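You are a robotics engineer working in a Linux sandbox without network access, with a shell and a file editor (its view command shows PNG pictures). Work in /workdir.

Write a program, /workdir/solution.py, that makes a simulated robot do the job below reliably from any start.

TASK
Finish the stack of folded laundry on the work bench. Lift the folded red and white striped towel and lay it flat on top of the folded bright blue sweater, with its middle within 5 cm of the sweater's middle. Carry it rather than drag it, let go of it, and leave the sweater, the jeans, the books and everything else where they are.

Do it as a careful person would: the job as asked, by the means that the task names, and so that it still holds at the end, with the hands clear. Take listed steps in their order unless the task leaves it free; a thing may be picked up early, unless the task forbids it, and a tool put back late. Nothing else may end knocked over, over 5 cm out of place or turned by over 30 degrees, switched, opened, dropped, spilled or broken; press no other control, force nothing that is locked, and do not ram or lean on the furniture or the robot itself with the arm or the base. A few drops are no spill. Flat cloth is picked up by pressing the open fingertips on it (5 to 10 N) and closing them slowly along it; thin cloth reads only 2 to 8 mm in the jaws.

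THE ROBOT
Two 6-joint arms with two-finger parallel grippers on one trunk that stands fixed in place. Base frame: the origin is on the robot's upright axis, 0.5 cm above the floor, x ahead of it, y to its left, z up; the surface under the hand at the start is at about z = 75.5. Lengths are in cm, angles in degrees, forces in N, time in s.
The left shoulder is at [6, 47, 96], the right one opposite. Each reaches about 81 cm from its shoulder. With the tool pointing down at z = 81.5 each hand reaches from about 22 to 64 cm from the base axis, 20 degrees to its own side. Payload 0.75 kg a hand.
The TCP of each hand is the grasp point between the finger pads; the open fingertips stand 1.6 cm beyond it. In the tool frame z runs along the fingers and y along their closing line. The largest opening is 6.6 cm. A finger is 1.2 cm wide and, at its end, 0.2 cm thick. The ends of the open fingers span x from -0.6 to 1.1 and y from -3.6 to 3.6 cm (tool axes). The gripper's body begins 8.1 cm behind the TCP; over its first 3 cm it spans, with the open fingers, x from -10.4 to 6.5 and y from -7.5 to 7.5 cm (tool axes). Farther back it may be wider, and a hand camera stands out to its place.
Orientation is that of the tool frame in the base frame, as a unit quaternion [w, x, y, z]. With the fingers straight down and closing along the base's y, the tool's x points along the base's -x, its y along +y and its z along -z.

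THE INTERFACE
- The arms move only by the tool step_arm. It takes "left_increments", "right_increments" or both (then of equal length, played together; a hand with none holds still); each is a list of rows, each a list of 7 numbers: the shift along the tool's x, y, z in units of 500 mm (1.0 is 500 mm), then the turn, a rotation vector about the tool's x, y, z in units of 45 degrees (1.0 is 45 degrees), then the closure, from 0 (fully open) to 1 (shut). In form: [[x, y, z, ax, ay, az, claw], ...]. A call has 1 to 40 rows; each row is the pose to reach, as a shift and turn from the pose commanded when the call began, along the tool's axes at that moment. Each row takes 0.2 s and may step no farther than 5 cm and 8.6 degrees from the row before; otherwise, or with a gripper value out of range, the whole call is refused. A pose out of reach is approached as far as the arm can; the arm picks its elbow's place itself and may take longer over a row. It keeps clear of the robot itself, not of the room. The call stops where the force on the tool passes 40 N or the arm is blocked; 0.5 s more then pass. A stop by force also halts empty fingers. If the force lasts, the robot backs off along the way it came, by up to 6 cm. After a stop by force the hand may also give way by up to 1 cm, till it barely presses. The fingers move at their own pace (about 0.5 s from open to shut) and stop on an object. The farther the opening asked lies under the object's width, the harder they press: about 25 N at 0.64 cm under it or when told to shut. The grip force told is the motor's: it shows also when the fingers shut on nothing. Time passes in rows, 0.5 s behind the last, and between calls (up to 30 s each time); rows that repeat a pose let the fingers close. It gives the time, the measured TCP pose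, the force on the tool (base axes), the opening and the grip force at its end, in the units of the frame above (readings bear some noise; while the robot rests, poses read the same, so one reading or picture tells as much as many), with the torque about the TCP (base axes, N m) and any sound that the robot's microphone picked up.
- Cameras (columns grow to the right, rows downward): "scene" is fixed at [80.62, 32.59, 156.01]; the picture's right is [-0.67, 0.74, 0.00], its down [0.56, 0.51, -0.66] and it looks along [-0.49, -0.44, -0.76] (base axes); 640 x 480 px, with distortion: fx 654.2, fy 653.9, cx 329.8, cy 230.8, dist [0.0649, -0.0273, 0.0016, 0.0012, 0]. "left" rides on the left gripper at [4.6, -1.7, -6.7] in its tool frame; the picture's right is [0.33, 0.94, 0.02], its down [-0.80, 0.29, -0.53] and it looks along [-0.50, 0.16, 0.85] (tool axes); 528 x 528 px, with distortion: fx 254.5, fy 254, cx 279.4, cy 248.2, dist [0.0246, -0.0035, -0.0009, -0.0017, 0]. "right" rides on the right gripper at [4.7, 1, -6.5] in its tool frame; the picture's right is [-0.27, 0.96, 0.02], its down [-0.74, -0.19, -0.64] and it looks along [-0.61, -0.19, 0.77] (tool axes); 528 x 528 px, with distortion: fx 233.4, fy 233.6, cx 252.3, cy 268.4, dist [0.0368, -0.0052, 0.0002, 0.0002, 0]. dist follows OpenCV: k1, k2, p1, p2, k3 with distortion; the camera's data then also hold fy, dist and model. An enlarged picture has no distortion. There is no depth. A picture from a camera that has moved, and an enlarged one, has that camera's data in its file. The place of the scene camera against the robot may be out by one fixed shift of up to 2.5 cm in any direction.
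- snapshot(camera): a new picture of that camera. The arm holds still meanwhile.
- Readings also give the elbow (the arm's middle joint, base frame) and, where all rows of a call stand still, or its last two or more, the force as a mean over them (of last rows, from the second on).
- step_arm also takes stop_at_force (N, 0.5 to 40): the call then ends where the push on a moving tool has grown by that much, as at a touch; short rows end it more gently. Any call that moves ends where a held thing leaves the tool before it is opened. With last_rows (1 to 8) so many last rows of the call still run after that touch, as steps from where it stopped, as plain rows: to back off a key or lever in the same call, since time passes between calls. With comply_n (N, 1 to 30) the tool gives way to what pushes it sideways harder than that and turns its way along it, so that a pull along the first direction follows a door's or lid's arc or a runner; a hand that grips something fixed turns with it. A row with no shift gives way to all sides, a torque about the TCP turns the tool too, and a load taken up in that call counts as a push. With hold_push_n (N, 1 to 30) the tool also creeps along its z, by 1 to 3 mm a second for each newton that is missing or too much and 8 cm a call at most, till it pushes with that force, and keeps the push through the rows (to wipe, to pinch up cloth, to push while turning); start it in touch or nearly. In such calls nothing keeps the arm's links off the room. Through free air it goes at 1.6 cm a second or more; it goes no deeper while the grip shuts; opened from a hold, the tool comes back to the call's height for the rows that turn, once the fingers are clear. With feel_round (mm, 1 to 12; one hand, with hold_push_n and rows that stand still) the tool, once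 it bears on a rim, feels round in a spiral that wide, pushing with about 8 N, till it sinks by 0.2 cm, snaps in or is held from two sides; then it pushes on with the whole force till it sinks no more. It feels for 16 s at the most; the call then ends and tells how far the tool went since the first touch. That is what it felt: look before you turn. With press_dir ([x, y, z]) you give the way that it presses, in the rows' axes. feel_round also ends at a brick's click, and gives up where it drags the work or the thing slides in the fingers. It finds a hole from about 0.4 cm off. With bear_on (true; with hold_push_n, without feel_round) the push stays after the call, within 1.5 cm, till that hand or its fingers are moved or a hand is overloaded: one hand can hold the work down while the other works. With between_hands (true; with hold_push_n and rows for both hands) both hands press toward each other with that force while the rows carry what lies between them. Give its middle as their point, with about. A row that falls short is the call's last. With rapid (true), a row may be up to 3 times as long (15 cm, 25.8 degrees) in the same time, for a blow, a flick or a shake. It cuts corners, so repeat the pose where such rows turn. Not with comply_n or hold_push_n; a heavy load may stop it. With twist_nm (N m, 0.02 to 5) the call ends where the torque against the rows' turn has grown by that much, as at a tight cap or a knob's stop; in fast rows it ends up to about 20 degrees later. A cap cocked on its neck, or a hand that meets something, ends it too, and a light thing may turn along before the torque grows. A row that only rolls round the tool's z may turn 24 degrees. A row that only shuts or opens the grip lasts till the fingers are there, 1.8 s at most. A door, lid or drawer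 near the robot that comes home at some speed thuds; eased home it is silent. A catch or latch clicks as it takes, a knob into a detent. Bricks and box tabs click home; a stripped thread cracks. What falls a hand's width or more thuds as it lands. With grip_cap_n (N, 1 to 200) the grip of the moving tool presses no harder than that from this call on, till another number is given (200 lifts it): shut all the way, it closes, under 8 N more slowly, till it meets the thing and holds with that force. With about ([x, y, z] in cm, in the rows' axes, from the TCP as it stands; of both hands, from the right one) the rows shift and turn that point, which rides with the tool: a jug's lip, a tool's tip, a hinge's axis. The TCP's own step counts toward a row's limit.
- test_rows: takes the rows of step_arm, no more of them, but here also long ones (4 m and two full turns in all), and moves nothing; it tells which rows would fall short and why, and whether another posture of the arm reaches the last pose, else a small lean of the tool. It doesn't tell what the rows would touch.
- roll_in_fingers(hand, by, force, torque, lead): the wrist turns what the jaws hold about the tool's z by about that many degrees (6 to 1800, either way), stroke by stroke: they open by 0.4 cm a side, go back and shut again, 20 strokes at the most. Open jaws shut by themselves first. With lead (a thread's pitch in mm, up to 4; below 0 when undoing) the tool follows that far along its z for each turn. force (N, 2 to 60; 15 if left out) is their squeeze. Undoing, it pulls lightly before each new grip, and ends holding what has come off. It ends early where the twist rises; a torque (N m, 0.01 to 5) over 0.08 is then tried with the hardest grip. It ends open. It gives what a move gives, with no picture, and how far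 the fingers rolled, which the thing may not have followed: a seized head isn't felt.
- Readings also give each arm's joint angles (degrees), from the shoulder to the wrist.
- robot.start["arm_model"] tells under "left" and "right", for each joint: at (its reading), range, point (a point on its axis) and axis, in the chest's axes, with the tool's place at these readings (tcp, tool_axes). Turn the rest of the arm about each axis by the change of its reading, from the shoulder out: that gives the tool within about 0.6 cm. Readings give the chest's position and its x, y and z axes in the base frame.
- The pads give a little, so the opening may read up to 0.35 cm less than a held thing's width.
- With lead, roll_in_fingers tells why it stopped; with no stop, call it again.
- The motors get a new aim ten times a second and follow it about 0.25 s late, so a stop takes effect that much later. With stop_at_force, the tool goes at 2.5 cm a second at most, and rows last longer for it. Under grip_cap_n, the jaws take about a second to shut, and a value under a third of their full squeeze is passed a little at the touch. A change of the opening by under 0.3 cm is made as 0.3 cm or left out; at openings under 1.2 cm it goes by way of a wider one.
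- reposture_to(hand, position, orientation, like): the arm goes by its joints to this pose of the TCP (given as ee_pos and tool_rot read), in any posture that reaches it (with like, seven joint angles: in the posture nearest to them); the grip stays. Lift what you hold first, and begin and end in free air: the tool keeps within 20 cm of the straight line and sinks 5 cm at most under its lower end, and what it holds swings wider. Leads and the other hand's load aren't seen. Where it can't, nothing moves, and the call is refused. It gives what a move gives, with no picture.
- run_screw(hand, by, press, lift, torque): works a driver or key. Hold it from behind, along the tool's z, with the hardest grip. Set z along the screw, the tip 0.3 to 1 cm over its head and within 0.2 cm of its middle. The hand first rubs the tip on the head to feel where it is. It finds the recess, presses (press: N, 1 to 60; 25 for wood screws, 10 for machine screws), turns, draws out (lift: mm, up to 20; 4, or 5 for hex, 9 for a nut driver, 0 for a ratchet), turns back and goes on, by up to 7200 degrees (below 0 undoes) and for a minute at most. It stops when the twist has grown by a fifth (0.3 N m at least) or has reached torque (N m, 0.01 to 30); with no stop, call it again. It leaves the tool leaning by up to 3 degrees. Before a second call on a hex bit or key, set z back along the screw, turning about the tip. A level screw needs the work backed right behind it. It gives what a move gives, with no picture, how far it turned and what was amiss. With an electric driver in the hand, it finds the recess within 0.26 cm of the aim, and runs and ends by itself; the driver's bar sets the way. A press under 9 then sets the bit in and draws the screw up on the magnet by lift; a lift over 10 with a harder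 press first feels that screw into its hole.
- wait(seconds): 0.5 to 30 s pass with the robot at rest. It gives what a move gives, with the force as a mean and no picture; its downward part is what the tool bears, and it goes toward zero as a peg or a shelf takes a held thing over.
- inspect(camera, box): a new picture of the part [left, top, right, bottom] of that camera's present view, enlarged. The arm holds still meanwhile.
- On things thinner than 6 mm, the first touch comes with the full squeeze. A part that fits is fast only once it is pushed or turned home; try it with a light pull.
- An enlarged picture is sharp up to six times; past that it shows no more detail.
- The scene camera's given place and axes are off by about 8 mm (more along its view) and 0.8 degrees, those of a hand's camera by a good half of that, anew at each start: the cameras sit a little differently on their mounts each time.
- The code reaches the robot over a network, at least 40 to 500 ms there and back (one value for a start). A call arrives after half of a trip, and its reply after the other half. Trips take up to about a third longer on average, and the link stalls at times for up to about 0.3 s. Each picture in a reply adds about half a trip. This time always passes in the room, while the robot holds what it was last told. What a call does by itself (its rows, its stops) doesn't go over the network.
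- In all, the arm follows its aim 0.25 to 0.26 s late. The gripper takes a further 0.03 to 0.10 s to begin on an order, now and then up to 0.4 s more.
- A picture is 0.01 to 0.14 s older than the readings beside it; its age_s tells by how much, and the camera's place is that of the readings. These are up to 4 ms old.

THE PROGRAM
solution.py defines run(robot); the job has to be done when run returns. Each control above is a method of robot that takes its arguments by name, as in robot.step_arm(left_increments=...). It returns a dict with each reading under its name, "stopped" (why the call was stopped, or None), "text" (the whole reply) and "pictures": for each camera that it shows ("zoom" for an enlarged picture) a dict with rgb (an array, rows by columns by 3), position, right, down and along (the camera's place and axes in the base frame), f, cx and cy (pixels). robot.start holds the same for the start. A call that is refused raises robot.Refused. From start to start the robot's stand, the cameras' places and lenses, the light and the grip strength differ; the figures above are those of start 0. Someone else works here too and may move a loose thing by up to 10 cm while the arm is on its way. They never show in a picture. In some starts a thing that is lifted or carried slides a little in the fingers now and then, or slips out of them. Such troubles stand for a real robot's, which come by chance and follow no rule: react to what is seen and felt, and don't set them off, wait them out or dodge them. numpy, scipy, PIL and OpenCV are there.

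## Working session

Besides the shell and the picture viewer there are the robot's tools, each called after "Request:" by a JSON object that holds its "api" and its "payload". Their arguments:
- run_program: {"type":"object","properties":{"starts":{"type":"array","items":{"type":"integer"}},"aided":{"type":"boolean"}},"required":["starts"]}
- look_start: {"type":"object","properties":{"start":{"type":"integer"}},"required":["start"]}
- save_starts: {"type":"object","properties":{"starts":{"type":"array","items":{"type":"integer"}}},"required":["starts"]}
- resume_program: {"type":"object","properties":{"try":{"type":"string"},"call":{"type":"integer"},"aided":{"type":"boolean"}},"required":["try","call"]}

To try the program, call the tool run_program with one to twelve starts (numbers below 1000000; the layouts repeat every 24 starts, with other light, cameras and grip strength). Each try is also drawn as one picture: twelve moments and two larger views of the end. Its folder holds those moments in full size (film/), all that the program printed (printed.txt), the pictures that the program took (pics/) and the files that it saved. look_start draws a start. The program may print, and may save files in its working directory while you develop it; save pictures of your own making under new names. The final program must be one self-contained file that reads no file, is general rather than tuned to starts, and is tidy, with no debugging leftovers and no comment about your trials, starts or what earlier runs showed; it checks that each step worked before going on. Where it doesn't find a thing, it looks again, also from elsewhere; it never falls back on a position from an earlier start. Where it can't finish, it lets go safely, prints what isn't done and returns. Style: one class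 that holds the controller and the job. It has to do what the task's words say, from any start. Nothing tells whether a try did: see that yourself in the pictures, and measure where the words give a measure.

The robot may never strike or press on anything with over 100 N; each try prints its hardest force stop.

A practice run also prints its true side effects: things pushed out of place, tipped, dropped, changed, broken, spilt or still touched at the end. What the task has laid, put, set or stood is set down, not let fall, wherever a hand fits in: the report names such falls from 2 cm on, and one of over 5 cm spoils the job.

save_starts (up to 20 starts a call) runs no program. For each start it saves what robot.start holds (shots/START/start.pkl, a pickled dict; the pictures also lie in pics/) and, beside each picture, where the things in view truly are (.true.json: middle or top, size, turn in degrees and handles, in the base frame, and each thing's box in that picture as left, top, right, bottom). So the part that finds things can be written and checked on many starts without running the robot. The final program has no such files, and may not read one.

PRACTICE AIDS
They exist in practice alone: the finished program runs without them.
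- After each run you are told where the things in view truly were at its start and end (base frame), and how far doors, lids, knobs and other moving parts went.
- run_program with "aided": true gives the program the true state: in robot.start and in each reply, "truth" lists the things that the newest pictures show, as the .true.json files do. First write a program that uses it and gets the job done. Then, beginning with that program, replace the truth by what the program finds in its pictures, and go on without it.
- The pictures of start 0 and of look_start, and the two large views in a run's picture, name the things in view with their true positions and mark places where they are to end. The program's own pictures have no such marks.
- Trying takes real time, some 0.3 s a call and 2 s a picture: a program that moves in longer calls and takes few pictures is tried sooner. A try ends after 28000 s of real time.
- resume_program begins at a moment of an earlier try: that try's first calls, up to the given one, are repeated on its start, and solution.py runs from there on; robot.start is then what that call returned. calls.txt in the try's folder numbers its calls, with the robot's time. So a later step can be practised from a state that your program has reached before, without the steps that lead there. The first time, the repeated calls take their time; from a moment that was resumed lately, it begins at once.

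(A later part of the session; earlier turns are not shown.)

Request:
{"api": "run_program", "payload": {"starts": [0,1,2,3,4,5,6,7,9,11,12,23], "aided": true}}

```text
start 0: the program ran to its end; ended at 41 s after 34 calls; force stops 0; side effects: none; picture: runs/008_start0/film.png
truly, at the start (base frame, cm): folded tea towel middle [51.7, -17.1, 88.4], turned -6.0 degrees; folded sweater middle [51.4, 11.4, 81.5], turned -92.0 degrees; book middle [51.0, -17.6, 86.0], turned 168.0 degrees; book middle [51.0, -17.6, 83.0], turned -12.0 degrees; folded jeans middle [51.2, 7.4, 77.1], turned -92.0 degrees; book middle [51.0, -17.6, 80.0], turned 168.0 degrees; book middle [51.0, -17.6, 77.0], turned -12.0 degrees; recipe card middle [33.5, -47.7, 75.6], turned -90.0 degrees; cassette middle [59.9, -39.1, 76.0], turned -80.0 degrees; recipe card middle [45.3, -50.2, 75.6], turned -90.0 degrees; rubber stamp middle [70.8, -12.2, 79.4], turned -36.0 degrees
truly, at the end (base frame, cm): folded tea towel middle [51.5, 15.8, 85.2], turned -18.0 degrees; folded sweater middle [51.4, 11.4, 81.5], turned -92.0 degrees; book middle [50.9, -18.2, 86.0], turned 169.0 degrees; book middle [51.0, -17.6, 83.0], turned -12.0 degrees; book middle [51.0, -17.6, 80.0], turned 168.0 degrees; book middle [51.0, -17.6, 77.0], turned -12.0 degrees; folded jeans middle [51.2, 7.4, 77.1], turned -92.0 degrees; recipe card middle [33.5, -47.7, 75.6], turned -90.0 degrees; cassette middle [59.9, -39.1, 76.0], turned -80.0 degrees; recipe card middle [45.3, -50.2, 75.6], turned -90.0 degrees; rubber stamp middle [70.8, -12.2, 79.4], turned -36.0 degrees
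truly, parts that move: disc player play key slides from 0 (shut) to 2 (open) mm: -0 at the start, -0 to -0 on the way, -0 at the end; disc player open catch slides from 0 (shut) to 6 (open) mm: -0 at the start, -0 to -0 on the way, -0 at the end; disc player skip key slides from 0 (shut) to 2 (open) mm: -0 at the start, -0 to -0 on the way, -0 at the end

start 1: the program ran to its end; ended at 43 s after 35 calls; force stops 0; side effects: none; picture: runs/008_start1/film.png
truly, at the start (base frame, cm): folded tea towel middle [49.6, -8.6, 88.1], turned 47.0 degrees; folded sweater middle [49.6, 18.5, 81.3], turned -88.0 degrees; folded jeans middle [49.8, 14.5, 76.9], turned -88.0 degrees; bandage roll middle [54.2, -96.5, 89.4], turned -86.0 degrees; crease spray bottle middle [59.2, -90.4, 96.1], turned -102.0 degrees; book middle [50.7, -8.5, 85.8], turned -178.0 degrees; book middle [50.7, -8.5, 82.8], turned 2.0 degrees; eject key middle [63.4, -67.4, 89.8], slid to -0.0 (shut 0.0, open 0.8); sanitiser spray bottle middle [59.6, -97.3, 96.0], turned -108.0 degrees; book middle [50.7, -8.5, 79.8], turned -178.0 degrees; book middle [50.7, -8.5, 76.8], turned 2.0 degrees; recipe card middle [36.2, -42.1, 75.4], turned -73.0 degrees; radio cassette player middle [70.5, -75.1, 98.3], turned -88.0 degrees; anti-static spray can middle [63.1, -101.4, 90.3], turned -67.0 degrees
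truly, at the end (base frame, cm): folded tea towel middle [50.5, 18.0, 85.1], turned 35.0 degrees; folded sweater middle [49.6, 18.7, 81.2], turned -88.0 degrees; bandage roll middle [54.2, -96.5, 89.4], turned -86.0 degrees; crease spray bottle middle [59.2, -90.4, 96.1], turned -102.0 degrees; folded jeans middle [49.8, 14.5, 76.9], turned -88.0 degrees; eject key middle [63.4, -67.4, 89.8], slid to -0.0 (shut 0.0, open 0.8); sanitiser spray bottle middle [59.6, -97.3, 96.0], turned -108.0 degrees; book middle [50.7, -9.8, 85.8], turned -173.0 degrees; book middle [50.7, -8.5, 82.8], turned 2.0 degrees; recipe card middle [36.2, -42.1, 75.4], turned -73.0 degrees; radio cassette player middle [70.5, -75.1, 98.3], turned -88.0 degrees; book middle [50.7, -8.5, 79.8], turned -178.0 degrees; anti-static spray can middle [63.1, -101.4, 90.3], turned -67.0 degrees
truly, parts that move: eject key slides from 0 (shut) to 8 (open) mm: -0 at the start, -0 to -0 on the way, -0 at the end; disc player play key slides from 0 (shut) to 2 (open) mm: -0 at the start, -0 to -0 on the way, -0 at the end; radio rewind key slides from 0 (shut) to 2 (open) mm: -0 at the start, -0 to -0 on the way, -0 at the end; radio play key slides from 0 (shut) to 2 (open) mm: -0 at the start, -0 to -0 on the way, -0 at the end; cassette tray slides from 0 (shut) to 86 (open) mm: 0.3 at the start, 0.3 to 0.3 on the way, 0.3 at the end

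start 2: the program ran to its end; ended at 38 s after 34 calls; force stops 0; side effects: none; picture: runs/008_start2/film.png
truly, at the start (base frame, cm): folded tea towel middle [50.9, -7.0, 88.2], turned -89.0 degrees; folded sweater middle [50.5, 21.1, 81.3], turned -89.0 degrees; fabric mist bottle middle [51.2, -72.3, 118.5], turned -99.0 degrees; folded jeans middle [50.6, 17.1, 76.9], turned -89.0 degrees; spray trigger middle [57.6, -83.7, 105.9], turned to -0.0 degrees (shut 0.0, open 20.0); spray head middle [57.7, -87.5, 98.7], turned -103.0 degrees; spray head middle [51.0, -73.2, 120.8], turned -99.0 degrees; book middle [50.2, -7.2, 85.9], turned 171.0 degrees; crease spray bottle middle [57.6, -88.0, 96.2], turned -103.0 degrees; bandage roll middle [52.3, -93.9, 89.4], turned -87.0 degrees; book middle [50.2, -7.2, 82.9], turned -9.0 degrees; spray head middle [58.5, -94.1, 98.8], turned -109.0 degrees; spray trigger middle [60.3, -92.8, 105.5], turned to -0.0 degrees (shut 0.0, open 20.0); book middle [50.2, -7.2, 79.9], turned 171.0 degrees; sanitiser spray bottle middle [57.7, -94.9, 96.0], turned -109.0 degrees; book middle [50.2, -7.2, 76.9], turned -9.0 degrees
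truly, at the end (base frame, cm): folded tea towel middle [50.4, 21.0, 85.0], turned -89.0 degrees; folded sweater middle [50.5, 21.1, 81.3], turned -89.0 degrees; fabric mist bottle middle [51.2, -72.3, 118.5], turned -99.0 degrees; spray trigger middle [57.6, -83.7, 105.9], turned to -0.0 degrees (shut 0.0, open 20.0); spray head middle [57.7, -87.5, 98.7], turned -103.0 degrees; spray head middle [51.0, -73.2, 120.8], turned -99.0 degrees; crease spray bottle middle [57.6, -88.0, 96.2], turned -103.0 degrees; bandage roll middle [52.3, -93.9, 89.4], turned -87.0 degrees; spray head middle [58.5, -94.1, 98.8], turned -109.0 degrees; spray trigger middle [60.3, -92.8, 105.5], turned to -0.0 degrees (shut 0.0, open 20.0); folded jeans middle [50.6, 17.1, 76.9], turned -89.0 degrees; sanitiser spray bottle middle [57.7, -94.9, 96.0], turned -109.0 degrees; book middle [50.0, -8.2, 85.9], turned 169.0 degrees; radio cassette player middle [69.2, -73.0, 98.4], turned -89.0 degrees; book middle [50.2, -7.2, 82.9], turned -9.0 degrees; book middle [50.2, -7.2, 79.9], turned 171.0 degrees
truly, parts that move: spray trigger turns from 0 (shut) to 20 (open) degrees: -0 at the start, -0 to -0 on the way, -0 at the end; spray trigger turns from 0 (shut) to 20 (open) degrees: -0 at the start, -0 to -0 on the way, -0 at the end; spray trigger turns from 0 (shut) to 20 (open) degrees: -0 at the start, -0 to -0 on the way, -0 at the end; right bench drawer slides from 0 (shut) to 320 (open) mm: 0 at the start, 0 to 0 on the way, 0 at the end; left bench drawer slides from 0 (shut) to 320 (open) mm: 0 at the start, 0 to 0 on the way, 0 at the end; eject key slides from 0 (shut) to 8 (open) mm: -0 at the start, -0 to -0 on the way, -0 at the end

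start 3: the program ran to its end; ended at 54 s after 35 calls; force stops 0; side effects: none; picture: runs/008_start3/film.png
truly, at the start (base frame, cm): folded tea towel middle [46.1, -8.0, 89.7], turned -78.0 degrees; folded sweater middle [45.4, 18.6, 82.9], turned -89.0 degrees; book middle [45.7, -8.4, 87.4], turned -179.0 degrees; book middle [45.7, -8.4, 84.4], turned 1.0 degrees; book middle [45.7, -8.4, 81.4], turned -179.0 degrees; book middle [45.7, -8.4, 78.4], turned 1.0 degrees; recipe card middle [27.7, -37.9, 77.1], turned -90.0 degrees; cassette middle [55.9, -26.0, 77.4], turned -70.0 degrees; folded jeans middle [45.4, 14.6, 78.5], turned -89.0 degrees; recipe card middle [42.8, -37.2, 77.1], turned -126.0 degrees; right bench drawer middle [42.7, -15.9, 65.4], slid to 0.0 (shut 0.0, open 32.0); disc player play key middle [66.4, -30.6, 81.0], slid to -0.0 (shut 0.0, open 0.2); disc player skip key middle [66.5, -33.5, 81.0], slid to -0.0 (shut 0.0, open 0.2); disc player open catch middle [69.0, -31.1, 81.7], slid to -0.0 (shut 0.0, open 0.6)
truly, at the end (base frame, cm): folded tea towel middle [45.4, 17.6, 86.5], turned -79.0 degrees; folded sweater middle [45.4, 18.6, 82.9], turned -89.0 degrees; book middle [45.7, -8.6, 87.4], turned -179.0 degrees; book middle [45.7, -8.4, 84.4], turned 1.0 degrees; book middle [45.7, -8.4, 81.4], turned -179.0 degrees; book middle [45.7, -8.4, 78.4], turned 1.0 degrees; recipe card middle [27.7, -37.9, 77.1], turned -90.0 degrees; cassette middle [55.9, -26.0, 77.4], turned -70.0 degrees; recipe card middle [42.8, -37.2, 77.1], turned -126.0 degrees; folded jeans middle [45.4, 14.6, 78.5], turned -89.0 degrees; disc player play key middle [66.4, -30.6, 81.0], slid to -0.0 (shut 0.0, open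 0.2); disc player skip key middle [66.5, -33.5, 81.0], slid to -0.0 (shut 0.0, open 0.2); disc player open catch middle [69.0, -31.1, 81.7], slid to -0.0 (shut 0.0, open 0.6)
truly, parts that move: right bench drawer slides from 0 (shut) to 320 (open) mm: 0 at the start, 0 to 0 on the way, 0 at the end; disc player play key slides from 0 (shut) to 2 (open) mm: -0 at the start, -0 to -0 on the way, -0 at the end; disc player skip key slides from 0 (shut) to 2 (open) mm: -0 at the start, -0 to -0 on the way, -0 at the end; disc player open catch slides from 0 (shut) to 6 (open) mm: -0 at the start, -0 to -0 on the way, -0 at the end

start 4: the program ran to its end; ended at 44 s after 35 calls; force stops 0; side effects: none; picture: runs/008_start4/film.png
truly, at the start (base frame, cm): folded tea towel middle [44.3, -12.3, 89.1], turned -96.0 degrees; folded sweater middle [42.8, 15.8, 82.3], turned -90.0 degrees; book middle [42.9, -12.3, 86.8], turned 9.0 degrees; book middle [42.9, -12.3, 83.8], turned 9.0 degrees; book middle [42.9, -12.3, 80.8], turned -171.0 degrees; folded jeans middle [42.8, 11.8, 77.9], turned -90.0 degrees; book middle [42.9, -12.3, 77.8], turned 9.0 degrees; cassette middle [50.7, -32.4, 76.8], turned -158.0 degrees; recipe card middle [28.2, -41.2, 76.4], turned -92.0 degrees; recipe card middle [38.9, -44.3, 76.4], turned -103.0 degrees; disc player play key middle [63.3, -33.7, 80.4], slid to -0.0 (shut 0.0, open 0.2); sponge middle [68.5, 16.1, 78.0]; disc player skip key middle [63.3, -36.6, 80.4], slid to -0.0 (shut 0.0, open 0.2); disc player open catch middle [65.8, -34.2, 81.0], slid to -0.0 (shut 0.0, open 0.6)
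truly, at the end (base frame, cm): folded tea towel middle [41.5, 20.2, 86.0], turned -112.0 degrees; folded sweater middle [42.8, 15.8, 82.3], turned -90.0 degrees; book middle [43.0, -12.7, 86.8], turned 10.0 degrees; book middle [42.9, -12.3, 83.8], turned 9.0 degrees; book middle [42.9, -12.3, 80.8], turned -171.0 degrees; book middle [42.9, -12.3, 77.8], turned 9.0 degrees; cassette middle [50.7, -32.4, 76.8], turned -158.0 degrees; folded jeans middle [42.8, 11.8, 77.9], turned -90.0 degrees; recipe card middle [28.2, -41.2, 76.4], turned -92.0 degrees; recipe card middle [38.9, -44.3, 76.4], turned -103.0 degrees; disc player play key middle [63.3, -33.7, 80.4], slid to -0.0 (shut 0.0, open 0.2); disc player skip key middle [63.3, -36.6, 80.4], slid to -0.0 (shut 0.0, open 0.2); disc player open catch middle [65.8, -34.2, 81.0], slid to -0.0 (shut 0.0, open 0.6)
truly, parts that move: disc player play key slides from 0 (shut) to 2 (open) mm: -0 at the start, -0 to -0 on the way, -0 at the end; disc player skip key slides from 0 (shut) to 2 (open) mm: -0 at the start, -0 to -0 on the way, -0 at the end; disc player open catch slides from 0 (shut) to 6 (open) mm: -0 at the start, -0 to -0 on the way, -0 at the end

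start 5: the program ran to its end; ended at 44 s after 34 calls; force stops 0; side effects: none; picture: runs/008_start5/film.png
truly, at the start (base frame, cm): folded tea towel middle [50.3, -1.4, 89.7], turned -97.0 degrees; folded sweater middle [48.5, 26.0, 82.8], turned -86.0 degrees; book middle [50.2, -2.9, 87.4], turned 174.0 degrees; book middle [50.2, -2.9, 84.4], turned -6.0 degrees; book middle [50.2, -2.9, 81.4], turned 174.0 degrees; book middle [50.2, -2.9, 78.4], turned -6.0 degrees; cassette middle [55.4, -23.0, 77.3], turned -53.0 degrees; recipe card middle [38.1, -35.3, 77.0], turned -93.0 degrees; right bench drawer middle [47.6, -8.7, 65.4], slid to 0.0 (shut 0.0, open 32.0); folded jeans middle [48.7, 22.0, 78.4], turned -86.0 degrees; recipe card middle [47.7, -35.5, 77.0], turned -96.0 degrees
truly, at the end (base frame, cm): folded tea towel middle [48.0, 25.9, 86.5], turned -105.0 degrees; folded sweater middle [48.5, 26.0, 82.8], turned -86.0 degrees; book middle [50.2, -2.9, 87.4], turned 174.0 degrees; book middle [50.2, -2.9, 84.4], turned -6.0 degrees; book middle [50.2, -2.9, 81.4], turned 174.0 degrees; book middle [50.2, -2.9, 78.4], turned -6.0 degrees; cassette middle [55.4, -23.0, 77.3], turned -53.0 degrees; recipe card middle [38.1, -35.3, 77.0], turned -93.0 degrees; folded jeans middle [48.7, 22.0, 78.4], turned -86.0 degrees; right bench drawer middle [47.6, -8.7, 65.4], slid to 0.0 (shut 0.0, open 32.0); recipe card middle [47.7, -35.5, 77.0], turned -96.0 degrees
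truly, parts that move: right bench drawer slides from 0 (shut) to 320 (open) mm: 0 at the start, 0 to 0 on the way, 0 at the end; disc player play key slides from 0 (shut) to 2 (open) mm: -0 at the start, -0 to -0 on the way, -0 at the end; disc player open catch slides from 0 (shut) to 6 (open) mm: -0 at the start, -0 to -0 on the way, -0 at the end; disc player skip key slides from 0 (shut) to 2 (open) mm: -0 at the start, -0 to -0 on the way, -0 at the end

start 6: the program ran to its end; ended at 41 s after 34 calls; force stops 0; side effects: none; picture: runs/008_start6/film.png
truly, at the start (base frame, cm): folded tea towel middle [50.9, 8.1, 88.9], turned 2.0 degrees; folded sweater middle [48.5, 37.8, 82.0], turned -85.0 degrees; book middle [51.2, 9.1, 86.6], turned -167.0 degrees; book middle [51.2, 9.1, 83.6], turned 13.0 degrees; book middle [51.2, 9.1, 80.6], turned -167.0 degrees; folded jeans middle [48.9, 33.8, 77.6], turned -85.0 degrees; book middle [51.2, 9.1, 77.6], turned 13.0 degrees; recipe card middle [47.1, -15.1, 76.2], turned -91.0 degrees; recipe card middle [39.3, -23.4, 76.2], turned -42.0 degrees; cassette middle [60.6, -8.5, 76.5], turned -86.0 degrees; right bench drawer middle [48.4, 3.1, 64.6], slid to 0.0 (shut 0.0, open 32.0); cassette middle [60.9, -25.4, 76.5], turned -77.0 degrees; sponge middle [76.6, 37.8, 77.7]; disc player play key middle [73.1, -9.8, 80.1], slid to -0.0 (shut 0.0, open 0.2); disc player skip key middle [73.4, -12.7, 80.1], slid to -0.0 (shut 0.0, open 0.2)
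truly, at the end (base frame, cm): folded tea towel middle [46.9, 37.4, 85.7], turned -23.0 degrees; folded sweater middle [48.5, 37.8, 82.0], turned -85.0 degrees; book middle [51.2, 9.1, 86.6], turned -167.0 degrees; book middle [51.2, 9.1, 83.6], turned 13.0 degrees; book middle [51.2, 9.1, 80.6], turned -167.0 degrees; book middle [51.2, 9.1, 77.6], turned 13.0 degrees; recipe card middle [47.1, -15.1, 76.2], turned -91.0 degrees; recipe card middle [39.3, -23.4, 76.2], turned -42.0 degrees; cassette middle [60.6, -8.5, 76.5], turned -86.0 degrees; folded jeans middle [48.9, 33.8, 77.6], turned -85.0 degrees; right bench drawer middle [48.4, 3.1, 64.6], slid to 0.0 (shut 0.0, open 32.0); cassette middle [60.9, -25.4, 76.5], turned -77.0 degrees; disc player play key middle [73.1, -9.8, 80.1], slid to -0.0 (shut 0.0, open 0.2); disc player skip key middle [73.4, -12.7, 80.1], slid to -0.0 (shut 0.0, open 0.2)
truly, parts that move: right bench drawer slides from 0 (shut) to 320 (open) mm: 0 at the start, 0 to 0 on the way, 0 at the end; disc player play key slides from 0 (shut) to 2 (open) mm: -0 at the start, -0 to -0 on the way, -0 at the end; disc player skip key slides from 0 (shut) to 2 (open) mm: -0 at the start, -0 to -0 on the way, -0 at the end; disc player open catch slides from 0 (shut) to 6 (open) mm: -0 at the start, -0 to -0 on the way, -0 at the end

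start 7: the program ran to its end; ended at 38 s after 35 calls; force stops 0; side effects: none; picture: runs/008_start7/film.png
truly, at the start (base frame, cm): folded tea towel middle [54.7, -22.9, 89.6], turned 119.0 degrees; folded sweater middle [50.8, 5.9, 82.8], turned -84.0 degrees; folded jeans middle [51.2, 2.0, 78.4], turned -84.0 degrees; recipe card middle [40.2, -56.4, 76.9], turned -89.0 degrees; book middle [53.9, -23.3, 87.3], turned -173.0 degrees; book middle [53.9, -23.3, 84.3], turned 7.0 degrees; left bench drawer middle [45.2, 32.0, 65.3], slid to 0.0 (shut 0.0, open 32.0); book middle [53.9, -23.3, 81.3], turned -173.0 degrees; book middle [53.9, -23.3, 78.3], turned 7.0 degrees
truly, at the end (base frame, cm): folded tea towel middle [50.9, 5.4, 86.5], turned 100.0 degrees; folded sweater middle [50.8, 6.0, 82.8], turned -84.0 degrees; folded jeans middle [51.2, 2.0, 78.4], turned -84.0 degrees; recipe card middle [40.2, -56.4, 76.9], turned -89.0 degrees
truly, parts that move: left bench drawer slides from 0 (shut) to 320 (open) mm: 0 at the start, 0 to 0 on the way, 0 at the end; right bench drawer slides from 0 (shut) to 320 (open) mm: 0 at the start, 0 to 0 on the way, 0 at the end; eject key slides from 0 (shut) to 8 (open) mm: -0 at the start, -0 to -0 on the way, -0 at the end; disc player play key slides from 0 (shut) to 2 (open) mm: -0 at the start, -0 to -0 on the way, -0 at the end; disc player open catch slides from 0 (shut) to 6 (open) mm: -0 at the start, -0 to -0 on the way, -0 at the end; disc player skip key slides from 0 (shut) to 2 (open) mm: -0 at the start, -0 to -0 on the way, -0 at the end

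start 9: the program ran to its end; ended at 44 s after 34 calls; force stops 0; side effects: none; picture: runs/008_start9/film.png
truly, at the start (base frame, cm): folded tea towel middle [44.4, -11.5, 88.0], turned -154.0 degrees; folded sweater middle [44.4, 18.5, 81.2], turned -87.0 degrees; book middle [45.4, -10.6, 85.7], turned -164.0 degrees; book middle [45.4, -10.6, 82.7], turned 16.0 degrees; book middle [45.4, -10.6, 79.7], turned -164.0 degrees; book middle [45.4, -10.6, 76.7], turned 16.0 degrees; folded jeans middle [44.6, 14.5, 76.8], turned -87.0 degrees; recipe card middle [42.2, -36.0, 75.3], turned -130.0 degrees; cassette middle [55.3, -28.7, 75.7], turned -147.0 degrees; rubber stamp middle [63.3, -5.0, 79.1], turned -42.0 degrees; recipe card middle [30.2, -43.1, 75.3], turned -81.0 degrees; disc player play key middle [67.1, -30.1, 79.3], slid to -0.0 (shut 0.0, open 0.2)
truly, at the end (base frame, cm): folded tea towel middle [44.5, 23.0, 84.9], turned -152.0 degrees; folded sweater middle [44.4, 18.5, 81.2], turned -87.0 degrees; book middle [45.5, -10.9, 85.7], turned -165.0 degrees; book middle [45.4, -10.6, 82.7], turned 16.0 degrees; book middle [45.4, -10.6, 79.7], turned -164.0 degrees; book middle [45.4, -10.6, 76.7], turned 16.0 degrees; recipe card middle [42.2, -36.0, 75.3], turned -130.0 degrees; folded jeans middle [44.6, 14.5, 76.8], turned -87.0 degrees; cassette middle [55.3, -28.7, 75.7], turned -147.0 degrees; rubber stamp middle [63.3, -5.0, 79.1], turned -42.0 degrees; recipe card middle [30.2, -43.1, 75.3], turned -81.0 degrees; disc player play key middle [67.1, -30.1, 79.3], slid to -0.0 (shut 0.0, open 0.2)
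truly, parts that move: disc player play key slides from 0 (shut) to 2 (open) mm: -0 at the start, -0 to -0 on the way, -0 at the end; disc player open catch slides from 0 (shut) to 6 (open) mm: -0 at the start, -0 to -0 on the way, -0 at the end; disc player skip key slides from 0 (shut) to 2 (open) mm: -0 at the start, -0 to -0 on the way, -0 at the end

start 11: the program ran to its end; ended at 49 s after 34 calls; force stops 0; side effects: none; picture: runs/008_start11/film.png
truly, at the start (base frame, cm): folded tea towel middle [46.4, -19.7, 87.8], turned 173.0 degrees; folded sweater middle [50.8, 8.5, 81.0], turned -96.0 degrees; book middle [47.1, -20.7, 85.5], turned 173.0 degrees; book middle [47.1, -20.7, 82.5], turned -7.0 degrees; book middle [47.1, -20.7, 79.5], turned 173.0 degrees; book middle [47.1, -20.7, 76.5], turned -7.0 degrees; folded jeans middle [50.4, 4.5, 76.6], turned -96.0 degrees; recipe card middle [30.4, -46.2, 75.2], turned -99.0 degrees; recipe card middle [40.4, -46.9, 75.2], turned -113.0 degrees
truly, at the end (base frame, cm): folded tea towel middle [50.9, 8.1, 84.9], turned 160.0 degrees; folded sweater middle [50.9, 8.8, 80.9], turned -96.0 degrees; book middle [47.1, -21.4, 85.5], turned 175.0 degrees; book middle [47.2, -20.7, 82.5], turned -7.0 degrees; book middle [47.2, -20.7, 79.5], turned 173.0 degrees; book middle [47.1, -20.7, 76.5], turned -7.0 degrees; folded jeans middle [50.4, 4.5, 76.6], turned -96.0 degrees; recipe card middle [30.4, -46.2, 75.2], turned -99.0 degrees; recipe card middle [40.4, -46.9, 75.2], turned -113.0 degrees; right bench drawer middle [44.2, -25.5, 63.5], slid to 0.0 (shut 0.0, open 32.0)
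truly, parts that move: right bench drawer slides from 0 (shut) to 320 (open) mm: 0 at the start, 0 to 0 on the way, 0 at the end; disc player play key slides from 0 (shut) to 2 (open) mm: -0 at the start, -0 to -0 on the way, -0 at the end; disc player open catch slides from 0 (shut) to 6 (open) mm: -0 at the start, -0 to -0 on the way, -0 at the end; disc player skip key slides from 0 (shut) to 2 (open) mm: -0 at the start, -0 to -0 on the way, -0 at the end

start 12: the program ran to its end; ended at 38 s after 34 calls; force stops 0; side effects: none; picture: runs/008_start12/film.png
truly, at the start (base frame, cm): folded tea towel middle [63.3, 62.2, 88.9], turned -49.0 degrees; folded sweater middle [41.5, 80.1, 82.1], turned -40.0 degrees
truly, at the end (base frame, cm): folded tea towel middle [39.4, 82.1, 85.8], turned -68.0 degrees; folded sweater middle [41.4, 80.2, 82.0], turned -40.0 degrees; folded jeans middle [44.5, 77.5, 77.7], turned -40.0 degrees; book middle [63.2, 61.8, 86.6], turned -124.0 degrees; book middle [62.8, 62.2, 83.6], turned 53.0 degrees
truly, parts that move: disc player play key slides from 0 (shut) to 2 (open) mm: -0 at the start, -0 to -0 on the way, -0 at the end; disc player open catch slides from 0 (shut) to 6 (open) mm: -0 at the start, -0 to -0 on the way, -0 at the end; disc player skip key slides from 0 (shut) to 2 (open) mm: -0 at the start, -0 to -0 on the way, -0 at the end

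start 23: the program ran to its end; ended at 38 s after 34 calls; force stops 0; side effects: none; picture: runs/008_start23/film.png
truly, at the start (base frame, cm): folded tea towel middle [44.8, -10.7, 89.8], turned -159.0 degrees; folded sweater middle [45.2, 18.5, 82.9], turned -91.0 degrees; fabric mist bottle middle [43.0, -74.9, 120.1], turned -101.0 degrees; spray trigger middle [49.1, -86.5, 107.5], turned to -0.0 degrees (shut 0.0, open 20.0); spray head middle [49.1, -90.3, 100.3], turned -105.0 degrees; crease spray bottle middle [48.9, -90.8, 97.7], turned -105.0 degrees; folded jeans middle [45.2, 14.5, 78.5], turned -91.0 degrees; spray head middle [49.6, -97.0, 100.3], turned -111.0 degrees; bandage roll middle [43.5, -96.6, 90.8], turned -89.0 degrees; spray trigger middle [51.4, -95.7, 107.1], turned to -0.0 degrees (shut 0.0, open 20.0); sanitiser spray bottle middle [48.8, -97.7, 97.6], turned -111.0 degrees; book middle [44.8, -9.4, 87.4], turned -167.0 degrees; radio volume dial middle [57.9, -68.2, 103.6], turned to 0.0 degrees (shut 0.0, open 270.0); radio rewind key middle [56.9, -68.9, 97.9], slid to -0.0 (shut 0.0, open 0.2); eject key middle [54.2, -68.0, 91.4], slid to -0.0 (shut 0.0, open 0.8); book middle [44.8, -9.4, 84.4], turned 13.0 degrees
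truly, at the end (base frame, cm): folded tea towel middle [44.9, 18.4, 86.6], turned -173.0 degrees; folded sweater middle [45.2, 18.5, 82.9], turned -91.0 degrees; fabric mist bottle middle [43.0, -74.9, 120.1], turned -101.0 degrees; spray trigger middle [49.1, -86.5, 107.5], turned to -0.0 degrees (shut 0.0, open 20.0); spray head middle [49.1, -90.3, 100.3], turned -105.0 degrees; crease spray bottle middle [48.9, -90.8, 97.7], turned -105.0 degrees; spray head middle [49.6, -97.0, 100.3], turned -111.0 degrees; bandage roll middle [43.5, -96.6, 90.8], turned -89.0 degrees; spray trigger middle [51.4, -95.7, 107.1], turned to -0.0 degrees (shut 0.0, open 20.0); sanitiser spray bottle middle [48.8, -97.7, 97.6], turned -111.0 degrees; radio volume dial middle [57.9, -68.2, 103.6], turned to 0.0 degrees (shut 0.0, open 270.0); radio rewind key middle [56.9, -68.9, 97.9], slid to -0.0 (shut 0.0, open 0.2); eject key middle [54.2, -68.0, 91.4], slid to -0.0 (shut 0.0, open 0.8); radio cassette player middle [61.0, -76.1, 99.9], turned -91.0 degrees; radio play key middle [61.1, -68.9, 97.9], slid to -0.0 (shut 0.0, open 0.2); folded jeans middle [45.2, 14.5, 78.5], turned -91.0 degrees
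truly, parts that move: spray trigger turns from 0 (shut) to 20 (open) degrees: -0 at the start, -0 to -0 on the way, -0 at the end; spray trigger turns from 0 (shut) to 20 (open) degrees: -0 at the start, -0 to -0 on the way, -0 at the end; radio volume dial turns from 0 (shut) to 270 (open) degrees: 0 at the start, 0 to 0 on the way, 0 at the end; radio rewind key slides from 0 (shut) to 2 (open) mm: -0 at the start, -0 to -0 on the way, -0 at the end; eject key slides from 0 (shut) to 8 (open) mm: -0 at the start, -0 to -0 on the way, -0 at the end; radio play key slides from 0 (shut) to 2 (open) mm: -0 at the start, -0 to -0 on the way, -0 at the end; spray trigger turns from 0 (shut) to 20 (open) degrees: -0 at the start, -0 to -0 on the way, -0 at the end
```

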